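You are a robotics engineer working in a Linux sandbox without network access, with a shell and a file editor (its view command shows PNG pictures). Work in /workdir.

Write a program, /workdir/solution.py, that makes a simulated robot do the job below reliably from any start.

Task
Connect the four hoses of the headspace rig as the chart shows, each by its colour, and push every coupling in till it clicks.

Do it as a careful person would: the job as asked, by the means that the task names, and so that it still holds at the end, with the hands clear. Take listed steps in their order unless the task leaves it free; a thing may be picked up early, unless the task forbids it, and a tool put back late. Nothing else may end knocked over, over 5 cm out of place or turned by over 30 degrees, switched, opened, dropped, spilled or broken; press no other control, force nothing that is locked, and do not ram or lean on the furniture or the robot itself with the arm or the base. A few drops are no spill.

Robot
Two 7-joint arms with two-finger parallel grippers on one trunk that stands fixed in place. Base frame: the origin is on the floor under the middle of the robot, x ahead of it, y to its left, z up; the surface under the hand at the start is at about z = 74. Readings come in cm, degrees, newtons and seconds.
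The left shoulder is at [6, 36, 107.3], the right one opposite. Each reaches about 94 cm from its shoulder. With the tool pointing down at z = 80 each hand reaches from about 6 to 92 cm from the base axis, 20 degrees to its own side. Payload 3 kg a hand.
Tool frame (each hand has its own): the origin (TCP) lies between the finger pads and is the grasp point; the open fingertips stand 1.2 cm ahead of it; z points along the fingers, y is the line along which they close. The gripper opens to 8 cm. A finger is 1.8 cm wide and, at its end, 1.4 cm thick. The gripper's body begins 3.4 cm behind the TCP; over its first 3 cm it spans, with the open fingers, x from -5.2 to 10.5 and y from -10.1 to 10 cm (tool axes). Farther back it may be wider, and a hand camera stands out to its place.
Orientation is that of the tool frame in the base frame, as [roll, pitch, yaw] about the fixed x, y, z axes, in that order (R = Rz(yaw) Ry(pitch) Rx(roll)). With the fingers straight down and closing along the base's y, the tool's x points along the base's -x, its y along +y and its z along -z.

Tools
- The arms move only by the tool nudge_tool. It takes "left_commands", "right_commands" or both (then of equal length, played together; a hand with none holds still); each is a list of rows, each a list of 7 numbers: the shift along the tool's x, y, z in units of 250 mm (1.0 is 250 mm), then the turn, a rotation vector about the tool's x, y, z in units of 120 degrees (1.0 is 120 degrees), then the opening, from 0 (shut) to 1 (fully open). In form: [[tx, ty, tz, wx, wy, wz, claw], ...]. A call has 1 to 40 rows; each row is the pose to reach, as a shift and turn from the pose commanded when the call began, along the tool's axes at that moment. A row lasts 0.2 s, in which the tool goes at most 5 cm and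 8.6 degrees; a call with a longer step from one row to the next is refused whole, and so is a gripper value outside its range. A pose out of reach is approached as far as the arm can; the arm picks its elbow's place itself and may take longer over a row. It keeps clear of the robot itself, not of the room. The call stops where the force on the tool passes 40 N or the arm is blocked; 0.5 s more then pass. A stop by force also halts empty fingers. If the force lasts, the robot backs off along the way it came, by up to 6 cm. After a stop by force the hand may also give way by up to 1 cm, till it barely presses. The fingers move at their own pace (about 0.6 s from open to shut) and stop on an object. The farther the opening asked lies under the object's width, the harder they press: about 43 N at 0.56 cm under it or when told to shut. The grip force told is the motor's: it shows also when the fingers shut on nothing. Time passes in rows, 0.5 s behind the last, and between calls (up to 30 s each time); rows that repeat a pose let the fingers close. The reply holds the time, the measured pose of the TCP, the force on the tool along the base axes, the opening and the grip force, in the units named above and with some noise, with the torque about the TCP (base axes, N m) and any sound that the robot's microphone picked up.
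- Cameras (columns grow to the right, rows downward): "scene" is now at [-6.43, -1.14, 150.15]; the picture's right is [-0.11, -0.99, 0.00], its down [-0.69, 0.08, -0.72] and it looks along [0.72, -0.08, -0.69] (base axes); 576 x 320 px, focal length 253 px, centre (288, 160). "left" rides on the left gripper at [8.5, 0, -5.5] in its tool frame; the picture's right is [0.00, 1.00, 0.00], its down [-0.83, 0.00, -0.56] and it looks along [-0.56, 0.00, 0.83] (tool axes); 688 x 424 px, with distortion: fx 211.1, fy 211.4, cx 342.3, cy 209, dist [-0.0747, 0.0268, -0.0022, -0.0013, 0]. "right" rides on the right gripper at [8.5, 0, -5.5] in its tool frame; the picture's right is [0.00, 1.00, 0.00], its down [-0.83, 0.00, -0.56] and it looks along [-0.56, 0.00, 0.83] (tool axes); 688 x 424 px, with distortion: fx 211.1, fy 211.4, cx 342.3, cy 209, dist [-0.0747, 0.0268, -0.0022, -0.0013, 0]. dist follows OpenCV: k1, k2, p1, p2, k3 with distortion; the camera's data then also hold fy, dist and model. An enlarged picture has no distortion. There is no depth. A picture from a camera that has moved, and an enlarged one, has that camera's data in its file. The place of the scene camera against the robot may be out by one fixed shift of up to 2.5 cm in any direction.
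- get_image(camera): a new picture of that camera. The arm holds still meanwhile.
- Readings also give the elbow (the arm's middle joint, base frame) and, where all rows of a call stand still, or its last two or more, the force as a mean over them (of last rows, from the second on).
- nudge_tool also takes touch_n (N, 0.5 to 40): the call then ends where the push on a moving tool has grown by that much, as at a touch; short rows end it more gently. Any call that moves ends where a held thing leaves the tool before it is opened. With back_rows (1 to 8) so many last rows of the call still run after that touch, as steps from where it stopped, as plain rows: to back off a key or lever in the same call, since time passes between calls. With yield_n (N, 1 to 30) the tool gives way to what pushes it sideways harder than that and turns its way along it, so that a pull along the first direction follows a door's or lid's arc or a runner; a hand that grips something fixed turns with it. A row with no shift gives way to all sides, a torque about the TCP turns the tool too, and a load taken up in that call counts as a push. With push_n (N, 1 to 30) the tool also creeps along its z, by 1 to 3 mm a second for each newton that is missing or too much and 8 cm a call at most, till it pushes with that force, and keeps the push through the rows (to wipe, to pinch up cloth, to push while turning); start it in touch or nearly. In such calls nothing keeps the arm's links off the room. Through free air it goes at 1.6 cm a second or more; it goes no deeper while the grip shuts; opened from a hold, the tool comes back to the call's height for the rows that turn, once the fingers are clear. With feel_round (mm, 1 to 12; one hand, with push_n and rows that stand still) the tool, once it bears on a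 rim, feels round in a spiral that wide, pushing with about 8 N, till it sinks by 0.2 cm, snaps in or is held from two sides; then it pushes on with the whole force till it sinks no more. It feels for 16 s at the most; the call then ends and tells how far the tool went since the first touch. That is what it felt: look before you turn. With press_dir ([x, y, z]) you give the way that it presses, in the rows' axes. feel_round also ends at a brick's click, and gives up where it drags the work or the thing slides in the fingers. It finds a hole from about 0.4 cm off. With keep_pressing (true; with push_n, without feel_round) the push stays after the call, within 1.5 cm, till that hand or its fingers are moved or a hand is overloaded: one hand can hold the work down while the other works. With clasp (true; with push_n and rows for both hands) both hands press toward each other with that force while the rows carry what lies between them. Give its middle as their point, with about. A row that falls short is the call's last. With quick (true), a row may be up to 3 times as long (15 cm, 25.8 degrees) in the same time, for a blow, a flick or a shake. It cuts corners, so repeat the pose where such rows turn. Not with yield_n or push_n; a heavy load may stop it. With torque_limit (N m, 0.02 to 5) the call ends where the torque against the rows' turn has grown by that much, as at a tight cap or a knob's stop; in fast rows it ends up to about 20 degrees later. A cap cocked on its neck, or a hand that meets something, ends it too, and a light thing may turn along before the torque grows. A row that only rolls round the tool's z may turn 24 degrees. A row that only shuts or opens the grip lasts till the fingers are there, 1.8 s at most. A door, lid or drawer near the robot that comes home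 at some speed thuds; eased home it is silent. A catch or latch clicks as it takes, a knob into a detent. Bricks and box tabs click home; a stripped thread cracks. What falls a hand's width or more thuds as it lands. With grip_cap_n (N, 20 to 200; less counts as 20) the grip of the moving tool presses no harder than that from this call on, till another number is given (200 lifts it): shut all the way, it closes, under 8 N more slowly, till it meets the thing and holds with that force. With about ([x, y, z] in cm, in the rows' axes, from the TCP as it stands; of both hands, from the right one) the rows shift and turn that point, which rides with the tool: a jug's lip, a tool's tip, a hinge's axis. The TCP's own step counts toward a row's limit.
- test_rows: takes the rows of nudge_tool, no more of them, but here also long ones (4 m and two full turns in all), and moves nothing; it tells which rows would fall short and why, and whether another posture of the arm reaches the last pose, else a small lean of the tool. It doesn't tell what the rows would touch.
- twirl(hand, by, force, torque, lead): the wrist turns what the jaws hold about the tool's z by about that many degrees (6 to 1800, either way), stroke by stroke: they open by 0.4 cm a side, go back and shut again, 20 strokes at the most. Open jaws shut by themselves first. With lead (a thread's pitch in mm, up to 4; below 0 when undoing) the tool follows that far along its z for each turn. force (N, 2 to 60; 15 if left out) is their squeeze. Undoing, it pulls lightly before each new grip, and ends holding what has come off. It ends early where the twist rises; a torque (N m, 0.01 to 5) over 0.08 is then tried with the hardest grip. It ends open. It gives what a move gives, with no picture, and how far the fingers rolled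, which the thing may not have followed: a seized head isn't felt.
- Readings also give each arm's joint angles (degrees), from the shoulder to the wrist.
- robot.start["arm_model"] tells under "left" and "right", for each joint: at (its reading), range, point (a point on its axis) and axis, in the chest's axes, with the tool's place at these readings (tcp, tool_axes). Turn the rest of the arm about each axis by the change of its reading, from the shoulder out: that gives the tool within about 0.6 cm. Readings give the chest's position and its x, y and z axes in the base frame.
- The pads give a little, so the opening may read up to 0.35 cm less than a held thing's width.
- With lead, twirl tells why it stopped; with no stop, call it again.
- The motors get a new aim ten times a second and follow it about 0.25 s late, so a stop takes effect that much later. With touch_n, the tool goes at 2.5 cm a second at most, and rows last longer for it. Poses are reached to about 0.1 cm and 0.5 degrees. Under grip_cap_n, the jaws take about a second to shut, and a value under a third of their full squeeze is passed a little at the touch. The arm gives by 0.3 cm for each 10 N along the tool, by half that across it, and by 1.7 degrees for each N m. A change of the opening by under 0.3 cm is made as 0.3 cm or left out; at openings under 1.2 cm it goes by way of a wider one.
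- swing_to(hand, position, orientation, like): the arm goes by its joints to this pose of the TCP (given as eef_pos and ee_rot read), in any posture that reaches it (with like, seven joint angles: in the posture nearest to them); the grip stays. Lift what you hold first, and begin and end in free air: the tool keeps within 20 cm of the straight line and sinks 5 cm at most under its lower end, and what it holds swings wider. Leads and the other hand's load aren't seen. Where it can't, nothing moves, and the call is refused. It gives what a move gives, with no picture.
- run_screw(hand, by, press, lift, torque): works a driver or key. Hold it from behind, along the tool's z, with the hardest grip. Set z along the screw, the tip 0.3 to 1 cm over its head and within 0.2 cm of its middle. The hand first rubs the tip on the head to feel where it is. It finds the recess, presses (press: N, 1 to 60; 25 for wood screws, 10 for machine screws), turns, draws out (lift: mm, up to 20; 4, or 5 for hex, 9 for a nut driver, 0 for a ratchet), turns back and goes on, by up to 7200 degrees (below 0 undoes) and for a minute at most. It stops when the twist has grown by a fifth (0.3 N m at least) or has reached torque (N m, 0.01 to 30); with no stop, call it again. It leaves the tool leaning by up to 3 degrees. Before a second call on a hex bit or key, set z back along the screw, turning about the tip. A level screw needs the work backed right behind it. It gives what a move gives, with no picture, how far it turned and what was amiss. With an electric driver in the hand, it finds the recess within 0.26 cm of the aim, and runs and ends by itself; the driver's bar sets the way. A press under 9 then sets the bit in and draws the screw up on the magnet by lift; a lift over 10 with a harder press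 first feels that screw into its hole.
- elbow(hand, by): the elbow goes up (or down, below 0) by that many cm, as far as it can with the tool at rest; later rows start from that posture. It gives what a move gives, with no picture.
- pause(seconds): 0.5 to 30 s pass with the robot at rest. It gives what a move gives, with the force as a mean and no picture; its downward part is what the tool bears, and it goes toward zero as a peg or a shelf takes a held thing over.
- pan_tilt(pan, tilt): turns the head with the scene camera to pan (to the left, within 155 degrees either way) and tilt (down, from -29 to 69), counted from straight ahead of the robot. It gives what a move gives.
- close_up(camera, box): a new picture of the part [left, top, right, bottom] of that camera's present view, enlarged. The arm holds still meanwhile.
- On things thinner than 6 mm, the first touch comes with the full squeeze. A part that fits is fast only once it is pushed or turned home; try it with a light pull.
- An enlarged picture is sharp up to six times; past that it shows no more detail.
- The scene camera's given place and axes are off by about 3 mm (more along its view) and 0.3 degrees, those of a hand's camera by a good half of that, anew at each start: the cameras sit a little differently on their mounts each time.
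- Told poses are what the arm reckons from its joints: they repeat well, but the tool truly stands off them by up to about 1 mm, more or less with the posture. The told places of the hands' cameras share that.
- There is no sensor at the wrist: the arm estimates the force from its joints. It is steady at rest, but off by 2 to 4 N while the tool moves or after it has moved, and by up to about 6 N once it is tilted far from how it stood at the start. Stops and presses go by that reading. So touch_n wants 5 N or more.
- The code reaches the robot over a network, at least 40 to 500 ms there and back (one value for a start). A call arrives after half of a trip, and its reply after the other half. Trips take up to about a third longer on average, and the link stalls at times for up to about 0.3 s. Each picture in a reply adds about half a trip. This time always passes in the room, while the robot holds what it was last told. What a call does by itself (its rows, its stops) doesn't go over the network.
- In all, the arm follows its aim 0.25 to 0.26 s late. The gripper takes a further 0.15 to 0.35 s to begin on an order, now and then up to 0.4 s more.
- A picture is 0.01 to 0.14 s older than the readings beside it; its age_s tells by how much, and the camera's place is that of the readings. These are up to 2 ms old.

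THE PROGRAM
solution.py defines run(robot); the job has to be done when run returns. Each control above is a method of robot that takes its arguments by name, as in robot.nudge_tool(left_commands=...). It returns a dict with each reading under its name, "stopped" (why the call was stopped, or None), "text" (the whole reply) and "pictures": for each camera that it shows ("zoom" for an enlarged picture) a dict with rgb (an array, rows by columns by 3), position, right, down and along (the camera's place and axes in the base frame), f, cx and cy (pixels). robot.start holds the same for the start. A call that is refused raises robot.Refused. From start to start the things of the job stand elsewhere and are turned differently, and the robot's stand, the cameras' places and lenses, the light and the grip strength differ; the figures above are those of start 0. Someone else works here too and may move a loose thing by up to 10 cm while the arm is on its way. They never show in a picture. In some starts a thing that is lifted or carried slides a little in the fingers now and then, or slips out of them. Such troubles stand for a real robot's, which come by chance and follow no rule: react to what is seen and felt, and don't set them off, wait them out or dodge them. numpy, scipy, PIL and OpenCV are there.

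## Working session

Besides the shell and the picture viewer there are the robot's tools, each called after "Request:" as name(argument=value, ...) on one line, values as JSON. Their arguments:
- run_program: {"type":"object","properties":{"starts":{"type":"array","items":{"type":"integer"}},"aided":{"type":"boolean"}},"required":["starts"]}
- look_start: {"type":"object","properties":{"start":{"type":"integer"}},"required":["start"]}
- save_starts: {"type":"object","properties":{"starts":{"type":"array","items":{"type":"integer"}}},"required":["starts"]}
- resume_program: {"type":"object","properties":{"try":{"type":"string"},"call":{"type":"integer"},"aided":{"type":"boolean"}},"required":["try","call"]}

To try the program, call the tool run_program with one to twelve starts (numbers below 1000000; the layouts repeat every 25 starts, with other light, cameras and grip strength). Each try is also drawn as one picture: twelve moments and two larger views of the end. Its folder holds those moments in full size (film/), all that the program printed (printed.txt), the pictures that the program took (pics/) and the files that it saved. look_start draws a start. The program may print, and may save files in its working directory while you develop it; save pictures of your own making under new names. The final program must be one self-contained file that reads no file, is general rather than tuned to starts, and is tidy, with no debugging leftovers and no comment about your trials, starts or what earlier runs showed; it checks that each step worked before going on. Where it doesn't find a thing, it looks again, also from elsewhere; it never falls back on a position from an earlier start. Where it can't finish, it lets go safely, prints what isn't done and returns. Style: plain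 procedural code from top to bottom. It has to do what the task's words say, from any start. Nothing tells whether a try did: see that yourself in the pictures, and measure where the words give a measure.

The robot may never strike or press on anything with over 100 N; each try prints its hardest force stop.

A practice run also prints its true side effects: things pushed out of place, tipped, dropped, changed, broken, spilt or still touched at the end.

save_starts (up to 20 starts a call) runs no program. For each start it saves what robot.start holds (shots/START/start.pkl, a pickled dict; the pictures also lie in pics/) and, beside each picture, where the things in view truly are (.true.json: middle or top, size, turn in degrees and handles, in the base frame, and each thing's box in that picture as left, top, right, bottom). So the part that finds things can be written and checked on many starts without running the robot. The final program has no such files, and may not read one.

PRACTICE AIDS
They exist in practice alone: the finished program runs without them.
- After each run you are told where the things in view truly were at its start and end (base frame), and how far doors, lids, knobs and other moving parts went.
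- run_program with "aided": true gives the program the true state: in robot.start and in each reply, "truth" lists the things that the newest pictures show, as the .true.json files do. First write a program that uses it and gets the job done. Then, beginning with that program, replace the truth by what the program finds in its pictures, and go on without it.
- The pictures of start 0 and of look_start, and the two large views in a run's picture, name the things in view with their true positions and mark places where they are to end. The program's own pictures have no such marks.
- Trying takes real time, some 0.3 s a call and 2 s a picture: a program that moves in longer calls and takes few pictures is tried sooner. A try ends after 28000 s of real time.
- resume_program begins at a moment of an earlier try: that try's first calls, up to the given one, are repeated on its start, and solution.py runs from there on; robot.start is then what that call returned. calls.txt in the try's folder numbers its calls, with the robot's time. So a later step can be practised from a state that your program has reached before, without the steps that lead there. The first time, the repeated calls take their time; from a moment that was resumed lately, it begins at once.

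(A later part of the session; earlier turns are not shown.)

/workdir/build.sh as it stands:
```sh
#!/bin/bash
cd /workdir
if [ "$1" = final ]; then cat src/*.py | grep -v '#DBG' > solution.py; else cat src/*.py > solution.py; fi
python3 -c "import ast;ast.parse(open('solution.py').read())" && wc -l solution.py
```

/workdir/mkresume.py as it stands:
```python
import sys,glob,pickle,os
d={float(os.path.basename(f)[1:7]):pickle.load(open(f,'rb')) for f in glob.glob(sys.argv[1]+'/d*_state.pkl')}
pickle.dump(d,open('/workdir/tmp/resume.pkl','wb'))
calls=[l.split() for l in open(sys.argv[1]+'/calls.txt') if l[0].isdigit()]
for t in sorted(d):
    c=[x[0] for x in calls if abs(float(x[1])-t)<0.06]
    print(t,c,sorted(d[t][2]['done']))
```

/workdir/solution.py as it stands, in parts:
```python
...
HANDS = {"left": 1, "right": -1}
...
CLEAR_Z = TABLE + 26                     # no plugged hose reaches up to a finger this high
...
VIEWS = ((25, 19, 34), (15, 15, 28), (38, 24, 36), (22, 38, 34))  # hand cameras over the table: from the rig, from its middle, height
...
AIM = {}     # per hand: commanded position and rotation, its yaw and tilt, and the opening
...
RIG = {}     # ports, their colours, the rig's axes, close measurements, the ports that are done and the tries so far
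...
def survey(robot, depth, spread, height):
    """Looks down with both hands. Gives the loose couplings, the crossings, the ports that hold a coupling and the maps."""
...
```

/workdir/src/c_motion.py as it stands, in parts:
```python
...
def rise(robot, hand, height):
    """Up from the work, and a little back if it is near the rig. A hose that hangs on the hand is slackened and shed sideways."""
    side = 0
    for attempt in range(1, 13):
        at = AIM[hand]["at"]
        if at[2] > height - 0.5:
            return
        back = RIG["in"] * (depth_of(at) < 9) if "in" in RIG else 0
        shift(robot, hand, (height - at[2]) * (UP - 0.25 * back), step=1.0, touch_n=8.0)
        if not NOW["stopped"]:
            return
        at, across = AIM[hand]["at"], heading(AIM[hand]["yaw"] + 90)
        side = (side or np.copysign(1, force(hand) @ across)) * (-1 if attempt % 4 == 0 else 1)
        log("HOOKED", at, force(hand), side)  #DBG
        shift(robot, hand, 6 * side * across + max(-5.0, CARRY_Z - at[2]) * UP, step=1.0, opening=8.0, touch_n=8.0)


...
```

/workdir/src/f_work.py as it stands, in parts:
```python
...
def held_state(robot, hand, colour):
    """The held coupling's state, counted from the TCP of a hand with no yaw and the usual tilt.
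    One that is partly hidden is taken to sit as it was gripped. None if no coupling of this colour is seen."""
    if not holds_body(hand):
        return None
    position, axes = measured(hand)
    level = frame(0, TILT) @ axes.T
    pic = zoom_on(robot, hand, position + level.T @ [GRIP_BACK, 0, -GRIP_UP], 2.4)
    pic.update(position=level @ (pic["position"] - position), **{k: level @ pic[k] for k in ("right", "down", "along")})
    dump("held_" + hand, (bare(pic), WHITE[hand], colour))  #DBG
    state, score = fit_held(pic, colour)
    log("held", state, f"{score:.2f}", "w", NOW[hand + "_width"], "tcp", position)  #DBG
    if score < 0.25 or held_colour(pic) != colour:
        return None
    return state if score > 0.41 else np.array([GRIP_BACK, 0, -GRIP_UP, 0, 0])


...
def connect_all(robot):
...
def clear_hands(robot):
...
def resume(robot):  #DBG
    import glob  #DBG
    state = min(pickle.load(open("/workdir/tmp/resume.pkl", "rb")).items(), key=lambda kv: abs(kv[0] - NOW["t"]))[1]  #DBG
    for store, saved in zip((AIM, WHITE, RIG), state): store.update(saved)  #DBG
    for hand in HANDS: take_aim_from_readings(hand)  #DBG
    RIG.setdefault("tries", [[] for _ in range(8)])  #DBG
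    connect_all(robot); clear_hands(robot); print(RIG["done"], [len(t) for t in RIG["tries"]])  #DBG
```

```bash
cd /workdir && awk '$1>478 && $1<532' runs/023_start104/log.txt | sed 's/stopped in row.*tool got//' | cut -c1-170; cat maps.py; python3 maps.py runs/023_start104 470 545
```

```text
 480.7 inspect yellow [64.49  1.27 74.75 93.25 -0.19] [([64.4, 1.2, 75.6], 87.0, 90), ([74.3, -33.7, 78.2], -2.0, 90)]
 480.7 options port 4 plug(1.1,y93,f-0.3,6.5) lift(7.0,y55,f0.6,4.7) drag(10.0,y71,f3.3,4.0)
 480.7 try port 4 plug 1.1 [64.55  0.22 75.6 ] 93
 480.7 hand right True
 484.6 port right 4 [ 76.28 -12.4   78.11] [ 76.07 -12.4   78.16]
 489.1   sight [64.55  1.2  75.43 94.01 10.65] 0.45 0.14
 489.1   sight [64.46  1.4  75.47 86.93  2.61] 0.83 0.14
 489.1 above [64.46  1.4  75.47 86.93  2.61] 0.82
 493.1 STOP right  [64.64  0.31 76.22] aim [64.53  0.22 75.6 ] F [ 0.5 -0.8  3.4]
 494.9 grip 1.43 [64.49  0.29 76.12] [-0.2  0.3  0.8]
 499.4 STOP right  [62.07  0.31 82.35] aim [ 70.42 -12.47  78.94] F [ 2.5  0.2 -1.5]
 499.4 lay aside [ 61.02 -12.03  74.  ] -0.4411181974869695
 501.2 STOP right  [62.14 -0.51 82.66] aim [ 61.02 -12.03  77.5 ] F [ 4.6  2.9 -2.2]
 505.7 STOP right  [62.32 -0.34 77.58] aim [62.13 -0.49 76.  ] F [2.8 3.6 0.8]
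 511.2 STOP right  [62.56 -0.28 83.15] aim [ 62.41  -0.24 100.  ] F [ 8.6  3.1 -3.9]
 511.2 HOOKED [62.56 -0.28 83.15] [ 8.6  3.1 -3.9] -1.0
 512.3 STOP right  [64.39 -0.33 83.16] aim [68.55  0.03 82.5 ] F [29.1  7.5 -7.1]
 513.5 STOP right  [64.96 -0.32 83.66] aim [ 64.39  -0.33 100.  ] F [11.6  5.5 -4.9]
 513.5 HOOKED [64.96 -0.32 83.66] [11.6  5.5 -4.9] -1.0
 531.0   seats left [1.   0.   1.   0.89 0.   0.96 0.96 0.96]
 531.0   seats right [1. 0. 1. 1. 0. 1. 1. 1.]
 531.0 survey g(65,21,53)0.9/1.0 y(63,1,91)0.7/0.7 under ['ry', 'gb'] seated {0, 2, 3, 5, 6, 7}
 531.0 order ['y4', 'g1'] [1, 0, 4, 1, 1, 1, 1, 1]
import sys,glob,cv2,numpy as np
d=sys.argv[1]; t0=float(sys.argv[2]) if len(sys.argv)>2 else 0; t1=float(sys.argv[3]) if len(sys.argv)>3 else 1e9
T=[]
for f in sorted(glob.glob(d+'/map*_s.jpg')):
    t=float(f.split('map')[-1][:6])
    if t0<=t<=t1:
        a=cv2.imread(f); h,w=a.shape[:2]
        a=a[:330,max(0,w//2-400):w//2+400]; b=np.zeros((330,800,3),np.uint8); b[:a.shape[0],:a.shape[1]]=a
        b=cv2.resize(b,None,fx=0.75,fy=0.75,interpolation=cv2.INTER_AREA)
        cv2.putText(b,'%.0f'%t,(3,240),0,0.6,(255,255,255),2); T.append(b)
while len(T)%3: T.append(T[0]*0)
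cv2.imwrite('tmp/m.png',np.vstack([np.hstack(T[i:i+3]) for i in range(0,len(T),3)]))
```

View /workdir/tmp/m.png

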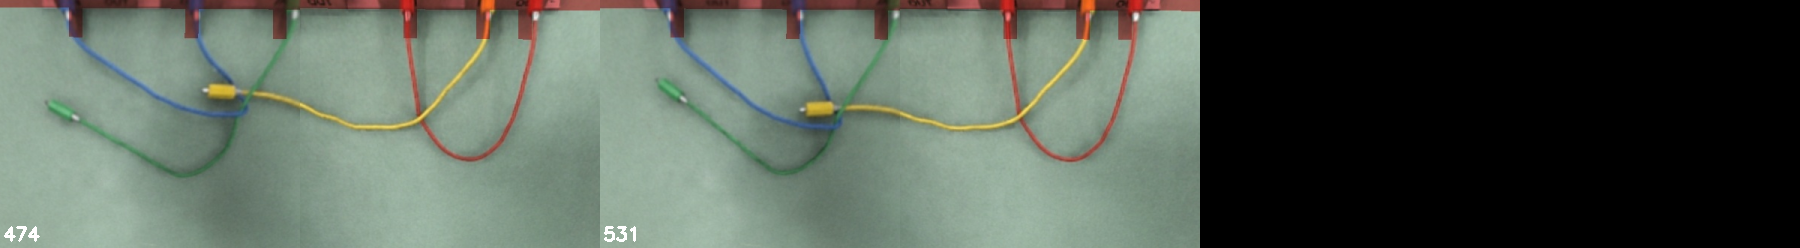

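```bash
cd /workdir && sed -i 's/ \* UP, step=1.0, opening=8.0, touch_n=8.0)/ * UP, step=1.0, touch_n=8.0)/' src/c_motion.py && sed -i 's/return state if score > 0.41 else/return state if score > 0.36 else/' src/f_work.py && ./build.sh && sed -n '/^def rise/,/^def use_hand/p' solution.py && python3 - <<'EOF'
s=open('/workdir/solution.py').read()
s=s.replace("""    connect_all(robot); clear_hands(robot); print(RIG["done"]""","""    hand = min(HANDS, key=lambda h: AIM[h]["at"][2]); AIM[hand]["opening"] = 2.8; rise(robot, hand, CLEAR_Z); survey(robot, *VIEWS[0])
    clear_hands(robot); print(RIG["done"]""")
open('/workdir/solution.py','w').write(s)
EOF
grep -E " 5(0[5-9]|1[0-3])\.[0-9] s" runs/023_start104/calls.txt | tr '\n' ';'
```

```text
1312 solution.py
def rise(robot, hand, height):
    """Up from the work, and a little back if it is near the rig. A hose that hangs on the hand is slackened and shed sideways."""
    side = 0
    for attempt in range(1, 13):
        at = AIM[hand]["at"]
        if at[2] > height - 0.5:
            return
        back = RIG["in"] * (depth_of(at) < 9) if "in" in RIG else 0
        shift(robot, hand, (height - at[2]) * (UP - 0.25 * back), step=1.0, touch_n=8.0)
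        if not NOW["stopped"]:
            return
        at, across = AIM[hand]["at"], heading(AIM[hand]["yaw"] + 90)
        side = (side or np.copysign(1, force(hand) @ across)) * (-1 if attempt % 4 == 0 else 1)
        log("HOOKED", at, force(hand), side)  #DBG
        shift(robot, hand, 6 * side * across + max(-5.0, CARRY_Z - at[2]) * UP, step=1.0, touch_n=8.0)


def use_hand(robot, hand):
295 505.7 s nudge_tool;296 507.9 s nudge_tool;297 509.1 s nudge_tool;298 511.2 s nudge_tool;299 512.3 s nudge_tool;300 513.5 s nudge_tool;
```

Request:
resume_program(try="020_start85", call=343, aided=true)

```text
start 85: the program ran to its end; ended at 577 s after 17 calls; force stops 0; side effects: none; picture: runs/024_start85/film.png
truly, at the start (base frame, cm): blue hose middle [51.2, -16.3, 74.6]; blue hose coupling middle [62.3, -11.1, 74.8], turned -88.0 degrees; blue hose coupling middle [63.8, -19.6, 74.8], turned -86.0 degrees; green hose middle [51.3, 28.2, 74.4]; green hose coupling middle [64.1, 29.4, 74.7], turned -107.0 degrees; green hose coupling middle [61.1, 19.8, 74.7], turned -107.0 degrees; yellow hose middle [57.1, 9.0, 74.4]; yellow hose coupling middle [69.8, 7.0, 74.7], turned -122.0 degrees; yellow hose coupling middle [64.5, -1.5, 74.7], turned -122.0 degrees; red hose middle [58.1, -17.0, 74.4]; red hose coupling middle [70.6, -19.8, 74.7], turned -126.0 degrees; red hose coupling middle [64.8, -28.0, 74.7], turned -124.0 degrees
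truly, at the end (base frame, cm): blue hose middle [64.4, 16.0, 80.7]; blue hose coupling middle [74.3, 25.2, 78.1], turned 94.0 degrees; blue hose coupling middle [74.3, 10.1, 78.3], turned -92.0 degrees; green hose middle [63.5, 10.0, 77.9]; green hose coupling middle [74.3, 19.7, 78.2], turned -91.0 degrees; green hose coupling middle [74.3, -1.6, 78.2], turned -92.0 degrees; yellow hose middle [63.5, -17.9, 76.4]; yellow hose coupling middle [74.3, -7.3, 78.2], turned -91.0 degrees; yellow hose coupling middle [74.4, -28.7, 78.2], turned -91.0 degrees; red hose middle [62.9, -26.6, 76.1]; red hose coupling middle [74.3, -19.0, 78.2], turned -90.0 degrees; red hose coupling middle [74.4, -34.3, 78.2], turned -91.0 degrees; leather sleeve middle [55.0, -57.5, 75.8], turned -90.0 degrees; gold shoulder plate middle [52.0, -65.5, 74.6], turned -90.0 degrees; square flacon middle [65.0, -56.5, 78.5], turned -90.0 degrees; blue neck insert middle [61.0, -65.5, 74.7], turned -90.0 degrees
{0, 1, 2, 3, 4, 5, 6, 7} [1, 1, 1, 3, 1, 1, 1, 1]
```

Request:
resume_program(try="019_start85", call=264, aided=true)

```text
start 85: the program ran to its end; ended at 457 s after 11 calls; force stops 0; side effects: none; picture: runs/025_start85/film.png
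truly, at the start (base frame, cm): blue hose middle [51.2, -16.3, 74.6]; blue hose coupling middle [62.3, -11.1, 74.8], turned -88.0 degrees; blue hose coupling middle [63.8, -19.6, 74.8], turned -86.0 degrees; green hose middle [51.3, 28.2, 74.4]; green hose coupling middle [64.1, 29.4, 74.7], turned -107.0 degrees; green hose coupling middle [61.1, 19.8, 74.7], turned -107.0 degrees; yellow hose middle [57.1, 9.0, 74.4]; yellow hose coupling middle [69.8, 7.0, 74.7], turned -122.0 degrees; yellow hose coupling middle [64.5, -1.5, 74.7], turned -122.0 degrees; red hose middle [58.1, -17.0, 74.4]; red hose coupling middle [70.6, -19.8, 74.7], turned -126.0 degrees; red hose coupling middle [64.8, -28.0, 74.7], turned -124.0 degrees
truly, at the end (base frame, cm): blue hose middle [66.1, 15.3, 78.4]; blue hose coupling middle [74.3, 25.2, 78.2], turned 93.0 degrees; blue hose coupling middle [74.2, 9.9, 78.1], turned -88.0 degrees; green hose middle [60.2, 16.0, 75.4]; green hose coupling middle [74.3, 19.7, 78.3], turned -90.0 degrees; green hose coupling middle [66.8, 3.4, 74.7], turned -129.0 degrees; yellow hose middle [63.5, -17.9, 76.4]; yellow hose coupling middle [74.3, -7.3, 78.2], turned -91.0 degrees; yellow hose coupling middle [74.4, -28.7, 78.2], turned -91.0 degrees; red hose middle [62.9, -26.6, 76.1]; red hose coupling middle [74.3, -19.0, 78.2], turned -90.0 degrees; red hose coupling middle [74.4, -34.3, 78.2], turned -91.0 degrees; leather sleeve middle [55.0, -57.5, 75.8], turned -90.0 degrees; gold shoulder plate middle [52.0, -65.5, 74.6], turned -90.0 degrees; square flacon middle [65.0, -56.5, 78.5], turned -90.0 degrees; blue neck insert middle [61.0, -65.5, 74.7], turned -90.0 degrees
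{0, 1, 2, 4, 5, 6, 7} [1, 1, 1, 1, 1, 1, 1, 1]
```

```bash
cd /workdir && for r in 024 025; do sed 's/stopped in row.*tool got//' runs/${r}_start85/log.txt | cut -c1-200 | grep -v seats; done; python3 mkresume.py runs/023_start104 | tail -5
```

```text
 541.3 STOP left  [72.86 10.8  85.63] aim [ 69.09  10.49 100.  ] F [ 8.7  1.1 -6.1]
 541.3 HOOKED [72.86 10.8  85.63] [ 8.7  1.1 -6.1] 1.0
 546.9 STOP left  [72.13 16.63 85.47] aim [ 68.44  16.76 100.  ] F [ 4.1 -1.6 -2.9]
 546.9 HOOKED [72.13 16.63 85.47] [ 4.1 -1.6 -2.9] 1.0
 550.0 STOP left  [72.25 21.08 83.18] aim [72.12 22.63 82.5 ] F [ 4.1 -4.8 -3.2]
 551.6 STOP left  [72.14 20.96 84.61] aim [ 68.05  21.12 100.  ] F [ 4.1 -4.5 -2.9]
 551.6 HOOKED [72.14 20.96 84.61] [ 4.1 -4.5 -2.9] 1.0
 553.4 STOP left  [72.32 22.5  83.87] aim [71.95 26.96 82.5 ] F [ 3.3 -4.  -1.3]
 554.9 STOP left  [72.25 22.17 84.87] aim [ 68.29  22.54 100.  ] F [ 3.2 -3.6 -1.7]
 554.9 HOOKED [72.25 22.17 84.87] [ 3.2 -3.6 -1.7] -1.0
 570.4 survey  under ['ry', 'bg'] seated {0, 1, 2, 3, 4, 5, 6, 7}
 434.8 STOP left  [65.44  4.71 85.67] aim [ 65.34   4.25 100.  ] F [ 1.6  1.8 -4.3]
 434.8 HOOKED [65.44  4.71 85.67] [ 1.6  1.8 -4.3] 1.0
 450.4 survey g(67,4,-41)0.9/1.0 under ['ry', 'bg'] seated {0, 1, 2, 4, 5, 6, 7}
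469.8 ['271'] [0, 2, 3, 5, 6, 7]
524.3 ['302'] [0, 2, 3, 5, 6, 7]
575.0 ['325'] [0, 2, 3, 5, 6, 7]
626.8 ['355'] [0, 1, 2, 3, 5, 6, 7]
674.8 ['383'] [0, 1, 2, 3, 4, 5, 6, 7]
```

Request:
resume_program(try="023_start104", call=297, aided=true)

```text
start 104: the program ran to its end; ended at 536 s after 11 calls; force stops 0; side effects: none; picture: runs/026_start104/film.png
truly, at the start (base frame, cm): blue hose middle [57.7, -4.4, 74.4]; blue hose coupling middle [69.9, -1.2, 74.7], turned -101.0 degrees; blue hose coupling middle [69.0, -11.2, 74.7], turned -99.0 degrees; green hose middle [49.7, 11.3, 74.4]; green hose coupling middle [59.6, 19.6, 74.7], turned -73.0 degrees; green hose coupling middle [62.5, 10.0, 74.7], turned -73.0 degrees; yellow hose middle [53.4, -5.2, 74.5]; yellow hose coupling middle [66.5, -8.4, 74.7], turned -121.0 degrees; yellow hose coupling middle [61.1, -13.1, 74.7], turned -108.0 degrees; red hose middle [56.2, -40.2, 74.4]; red hose coupling middle [64.1, -30.0, 74.7], turned -60.0 degrees; red hose coupling middle [69.0, -38.7, 74.7], turned -60.0 degrees
truly, at the end (base frame, cm): blue hose middle [64.7, 7.8, 76.8]; blue hose coupling middle [74.3, 20.1, 78.2], turned -86.0 degrees; blue hose coupling middle [74.3, 4.8, 78.2], turned -86.0 degrees; green hose middle [61.2, 4.9, 75.3]; green hose coupling middle [65.5, 22.1, 74.7], turned -34.0 degrees; green hose coupling middle [74.3, -6.7, 78.3], turned -91.0 degrees; yellow hose middle [62.7, -19.5, 75.6]; yellow hose coupling middle [63.4, 1.0, 76.3], turned -8.0 degrees; yellow hose coupling middle [74.3, -33.7, 78.2], turned -92.0 degrees; red hose middle [62.9, -31.6, 76.1]; red hose coupling middle [74.4, -24.0, 78.2], turned -90.0 degrees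; red hose coupling middle [74.4, -39.3, 78.2], turned -91.0 degrees; leather sleeve middle [55.0, -62.5, 75.8], turned -90.0 degrees; square flacon middle [65.0, -61.5, 78.5], turned -90.0 degrees; gold shoulder plate middle [52.0, -70.5, 74.6], turned -90.0 degrees; blue neck insert middle [61.0, -70.5, 74.7], turned -90.0 degrees
{0, 2, 3, 5, 6, 7} [1, 0, 4, 1, 1, 1, 1, 1]
```

```bash
cd /workdir && ./build.sh final && grep -nE "log\(|dump|LIMIT|true_of|truth|fit_held.last|pickle|DBG|open\(|imwrite|\"shown\"|time\." solution.py; python3 - <<'EOF'
import ast,re,builtins,symtable
src=open('/workdir/solution.py').read(); t=ast.parse(src)
top=set()
for n in t.body:
    if isinstance(n,ast.FunctionDef): top.add(n.name)
    elif isinstance(n,ast.Assign):
        for x in ast.walk(n.targets[0]):
            if isinstance(x,ast.Name): top.add(x.id)
    elif isinstance(n,(ast.Import,ast.ImportFrom)):
        for a in n.names: top.add(a.asname or a.name)
loads=[n.id for n in ast.walk(t) if isinstance(n,ast.Name) and isinstance(n.ctx,ast.Load)]
print('unused top',[x for x in top if x not in loads])
def walk(tab):
    for s in tab.get_symbols():
        if s.is_global() and s.is_referenced() and s.get_name() not in top and not hasattr(builtins,s.get_name()): print('undefined',tab.get_name(),s.get_name())
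    for c in tab.get_children(): walk(c)
walk(symtable.symtable(src,'s','exec'))
for f in t.body:
    if isinstance(f,ast.FunctionDef):
        st={n.id for n in ast.walk(f) if isinstance(n,ast.Name) and isinstance(n.ctx,ast.Store)}|{a.arg for a in f.args.args}
        ld={n.id for n in ast.walk(f) if isinstance(n,ast.Name) and isinstance(n.ctx,ast.Load)}
        u=st-ld-{'_'}
        if u: print('unused local',f.name,u)
        sh=st&top
        if sh: print('shadows',f.name,sh)
print(sorted(((len(l),i+1) for i,l in enumerate(src.splitlines())),reverse=True)[:25])
print(sum(len(l)>140 for l in src.splitlines()),sum(len(l)>130 for l in src.splitlines()),sum(len(l)>120 for l in src.splitlines()))
EOF
```

```text
1257 solution.py
250:    shade = cv2.GaussianBlur(np.log(rgb.astype(np.float32) + 12), (0, 0), blur)
unused top ['run']
shadows find_rings {'disc'}
shadows fit_body {'shift'}
[(170, 303), (163, 760), (160, 1064), (156, 739), (154, 837), (152, 1006), (152, 830), (149, 983), (148, 684), (147, 1245), (147, 165), (146, 1255), (146, 985), (146, 794), (144, 352), (143, 862), (142, 861), (142, 838), (142, 222), (139, 1004), (139, 601), (138, 614), (138, 187), (137, 685), (136, 1139)]
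19 47 79
```

```bash
cd /workdir && cp solution.py tmp/final_before_wrap.py && rm -rf tmp/src_v4 && cp -r src tmp/src_v4 && for f in src/*.py; do awk -v f=$f 'length($0)>128 && $0 !~ /#DBG/ {print f":"NR": "$0}' $f; done | sed 's/src\///'
```

```text
a_head.py:23: HUES = {"blue": (222, 28, 0.30), "green": (138, 32, 0.23), "yellow": (44, 18, 0.36), "red": (2, 18, 0.40)}  # hue, spread, saturation
a_head.py:34: VIEWS = ((25, 19, 34), (15, 15, 28), (38, 24, 36), (22, 38, 34))  # hand cameras over the table: from the rig, from its middle, height
b_vision.py:97:                 if miss < 0.8 and all(np.linalg.norm(point - r["at"]) < 0.07 * np.linalg.norm(point - r["from"]) for r in (a, b)):
b_vision.py:131:         out[colour] = (np.clip((hsv[..., 1] - strength) / strength + 0.5, 0, 1) * np.clip((spread - off) / 8 + 0.5, 0, 1) * lit).astype(np.float32)
b_vision.py:153:     return np.concatenate([state[:3] + axis * s * (BODY_HALF - 0.12 + cut) + ring * (BODY_R - cut) for s in (-1, 1) for cut in (0, 0.12)])
b_vision.py:188:             return np.concatenate([((normals @ project(pic, corners).T).max(axis=1) - reach) / scale for pic, normals, reach, scale in marks])
b_vision.py:269:     trials = around(np.array([GRIP_BACK - BODY_HALF, 0, -1.0, 0, 0, 0]), [-1.2, -0.6, 0, 0.6, 1.2], np.linspace(-0.3, 0.3, 11), np.linspace(-1.2, 1.2, 49), [0], [0], [0])
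b_vision.py:284:             doubt = 0.001 * np.abs(best[3:5]).sum() + 0.02 * slid + 0.03 * slid ** 2 + 0.15 * (1 - front_shown(pic, colour, best))
b_vision.py:319:         raised, better = fit_body([pic], colour, np.r_[state[:3] + 2.5 * unit(pic["position"] - state[:3]), state[3:]], [1.0, 1.0, 1.0, 60, 10])
b_vision.py:347:                 state, share = fit_on_map(views[0], colour, [*middle[:2], TABLE + BODY_R, np.degrees(np.arctan2(axis[1], axis[0])), 0])
b_vision.py:352:                 found.append({"colour": colour, "state": state, "share": share, "tail": max(tails), "sure": abs(tails[0] - tails[1]),
b_vision.py:366:         bright = cv2.morphologyEx((grey > share * np.percentile(grey, 90)).astype(np.uint8), cv2.MORPH_OPEN, np.ones((3, 3), np.uint8))
b_vision.py:367:         for contour in sorted(cv2.findContours(bright, cv2.RETR_EXTERNAL, cv2.CHAIN_APPROX_SIMPLE)[0], key=cv2.contourArea)[::-1][:3]:
b_vision.py:375:                 ink = cv2.morphologyEx((shown[colour] > 0.7).astype(np.uint8) * board, cv2.MORPH_OPEN, np.ones((3, 3), np.uint8))
c_motion.py:35:         poses += [(at + k * (to - at), yaw + k * (to_yaw - yaw), tilt + k * (to_tilt - tilt)) for k in np.arange(1, count + 1) / count]
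c_motion.py:104:     """Up from the work, and a little back if it is near the rig. A hose that hangs on the hand is slackened and shed sideways."""
d_rig.py:29:             RIG.update(rig, yaw=np.degrees(np.arctan2(rig["in"][1], rig["in"][0])), close={}, done=set(), tries=[[] for _ in rig["ports"]])
d_rig.py:43:         call(robot.pan_tilt(pan=float(np.degrees(np.arctan2(toward[1], toward[0]))), tilt=float(-np.degrees(np.arcsin(unit(toward)[2])))))
e_table.py:19:     masks = {c: (np.max([sample(pic["tints"][c], at) for pic, at in zip(pics, pixels)], axis=0) > 0.5) & (depth > -1) for c in COLOURS}
e_table.py:47:         ahead, aside = np.meshgrid(np.linspace(back, front, int((front - back) / 0.3) + 2), np.linspace(right, left, int((left - right) / 0.3) + 2))
e_table.py:48:         least = min(least, look_up(table, layer, at + ahead[..., None] * heading(yaw) + aside[..., None] * heading(yaw + 90), 9.0).min())
e_table.py:54:     return room(table, table["solid"], at, yaw, (-4.0 - 2 * lean, 2.2 - 1.4 * lean, -10.2, 10.2), (-13.0, 5.4 - 2.4 * lean, -2.5, 2.5))
e_table.py:103:         table = scene["tables"][hand] = table_map(pics, pics[0]["position"][:2] - [0.45 * height, 1.25 * height], (0.45 * height + depth + 1, 2.5 * height))
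e_table.py:111:         if len(same) < len(open_ports(one["colour"])) and all(np.linalg.norm(c["state"][:3] - one["state"][:3]) > 2.0 for c in same):
e_table.py:118:     """Places half a centimetre apart along a hose, from `start` to the end that is farthest along it; other hoses may cover parts."""
e_table.py:121:     toll = np.where(own, 3 - 2 * cv2.GaussianBlur(own.astype(np.float32), (0, 0), 0.3 / CELL), np.where(table["coloured"], 5, 10))
e_table.py:127:     links = np.concatenate([np.c_[np.arange(len(cells)), number[tuple((cells + step).T)], np.hypot(*step) * (toll[tuple(cells.T)] + toll[tuple((cells + step).T)])]
e_table.py:132:     far, previous = dijkstra(graph, directed=False, indices=np.argmin(np.linalg.norm(spots - start, axis=1)), return_predecessors=True)
e_table.py:162:     bodies = np.any([cv2.morphologyEx(mask, cv2.MORPH_CLOSE, disc(1.2)) & cv2.dilate(cv2.morphologyEx(mask, cv2.MORPH_OPEN, disc(0.6)), disc(1.3))
e_table.py:203:     ahead, behind, at = (np.array([np.interp(k, np.arange(len(line)), line[:, i]) for i in range(3)]) for k in (index - 2, index + 2, index - 2 * lead))
e_table.py:210:     return {"at": at, "yaw": yaw, "tilt": tilt, "opening": opening, "twist": twist, "back": back, "along": along, "hand": hand_room(table, at, yaw, tilt),
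e_table.py:211:             "fingers": room(table, table["hoses"], at, yaw, jaws), "free": between > 0 and room(table, table["bodies"], at, yaw, jaws) > -0.1}
e_table.py:215:     """The grip on the rear of the body that leaves most room, if any; the jaws may be turned against it, as they set it straight."""
e_table.py:217:     for twist, back, slack in itertools.product((0, -10, 10, -20, 20, -30, 30), GRIP_BACK + np.array([0, 0.25, -0.25]), (1.5, 0.9)):
e_table.py:220:             ease = 6 * min(grasp["fingers"], 0.4) + 6 * min(grasp["hand"], 0.6) - abs(twist) / 25 - abs(back - GRIP_BACK) + 0.4 * slack
e_table.py:226:     """Upright grips on the body or along the hose, either way round: near ones to lift the coupling aside, far ones to drag it."""
e_table.py:227:     backs = [b for b in np.arange(4.0, min(0.5 * len(end["line"]) - 4.5, HOSE_REACH - 15)) if depth_of(end["line"][int(5 + 2 * b)]) > 5]
e_table.py:229:     for back, turn, twist in itertools.product(([-0.8, 0.0, 0.8] if "state" in end else []) + backs, (0, 180), (0, -25, 25, -50, 50)):
e_table.py:232:             if grasp["hand"] > 0.4 and grasp["free"] and abs(grasp["yaw"] - RIG["yaw"]) < 125 and (back > BODY_HALF or abs(twist) < 30):
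e_table.py:234:                 score = (4.6 - 0.15 * abs(back) if lifts else 2.8 - 0.05 * back) + 3 * min(grasp["fingers"], 0.4) - 3 * (grasp["fingers"] < 0)
e_table.py:235:                 options.append(dict(grasp, use="lift" if lifts else "drag", score=score + 0.15 * slack - abs(twist) / 50 - turn / 150 * lifts))
f_work.py:106:                 best = max(best, (min(gain, need) - 0.1 * length - abs(turn) / 40 + 0.05 * (depth_of(to) - depth_of(start)), to), key=lambda b: b[0])
f_work.py:109:     move(robot, hand, [(start + lift, grasp["yaw"], grasp["tilt"]), (best[1] + lift, grasp["yaw"], grasp["tilt"])], step=0.5, touch_n=CARRY_N + 2)
f_work.py:121:     """Lays a coupling on a free place in front of the rig, turned toward it as far as may be; one that dangles is trailed out."""
f_work.py:128:     for place in [p for p in places if depth_of(p) > 14.5 and within_hose(port, p, grasp["back"] + 3) and NOW[hand + "_width"] > 0.15][:8]:
f_work.py:130:         ways = [(start, aim["yaw"], aim["tilt"]), (over, aim["yaw"], grasp["tilt"]), (over, yaw, grasp["tilt"]), (place + 3.5 * UP, yaw, grasp["tilt"])]
f_work.py:176:         home = RIG["close"].get((hand, port), RIG["ports"][port]) + NOSE * RIG["in"] - frame(RIG["yaw"], tilt) @ frame(0, TILT).T @ nose
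f_work.py:192:         ways[1:1] = [(start - max(0.0, depth_of(lane) - depth_of(start)) * RIG["in"], yaw, TILT), (lane, RIG["yaw"] + np.clip(yaw - RIG["yaw"], -20, 20), TILT)]
f_work.py:197:     """Pushes along the port's axis in small steps, giving way sideways, till it clicks. True if the coupling then holds fast."""
f_work.py:256:     hand = choose_hand(robot, approach(grasp) + carry_ways(grasp["at"], grasp["yaw"], home) + [(home + RIG["in"], RIG["yaw"], TILT)])
f_work.py:271:     grasp = {"at": usual_home(port) - 0.4 * RIG["in"], "yaw": RIG["yaw"], "tilt": TILT, "twist": 0.0, "back": GRIP_BACK, "use": "press"}
f_work.py:296:     """The order in which the fewest couplings end up beneath a plugged hose and the fewest hoses are pulled from under another."""
f_work.py:384:         AIM[hand]["camera"] = dict(pic, position=axes.T @ (pic["position"] - position), **{k: axes.T @ pic[k] for k in ("right", "down", "along")})
f_work.py:394:         print("Not done:", ", ".join(f"{c} coupling of port {p + 1} from the left" for p, c in enumerate(RIG["colours"]) if p not in RIG["done"]))
```

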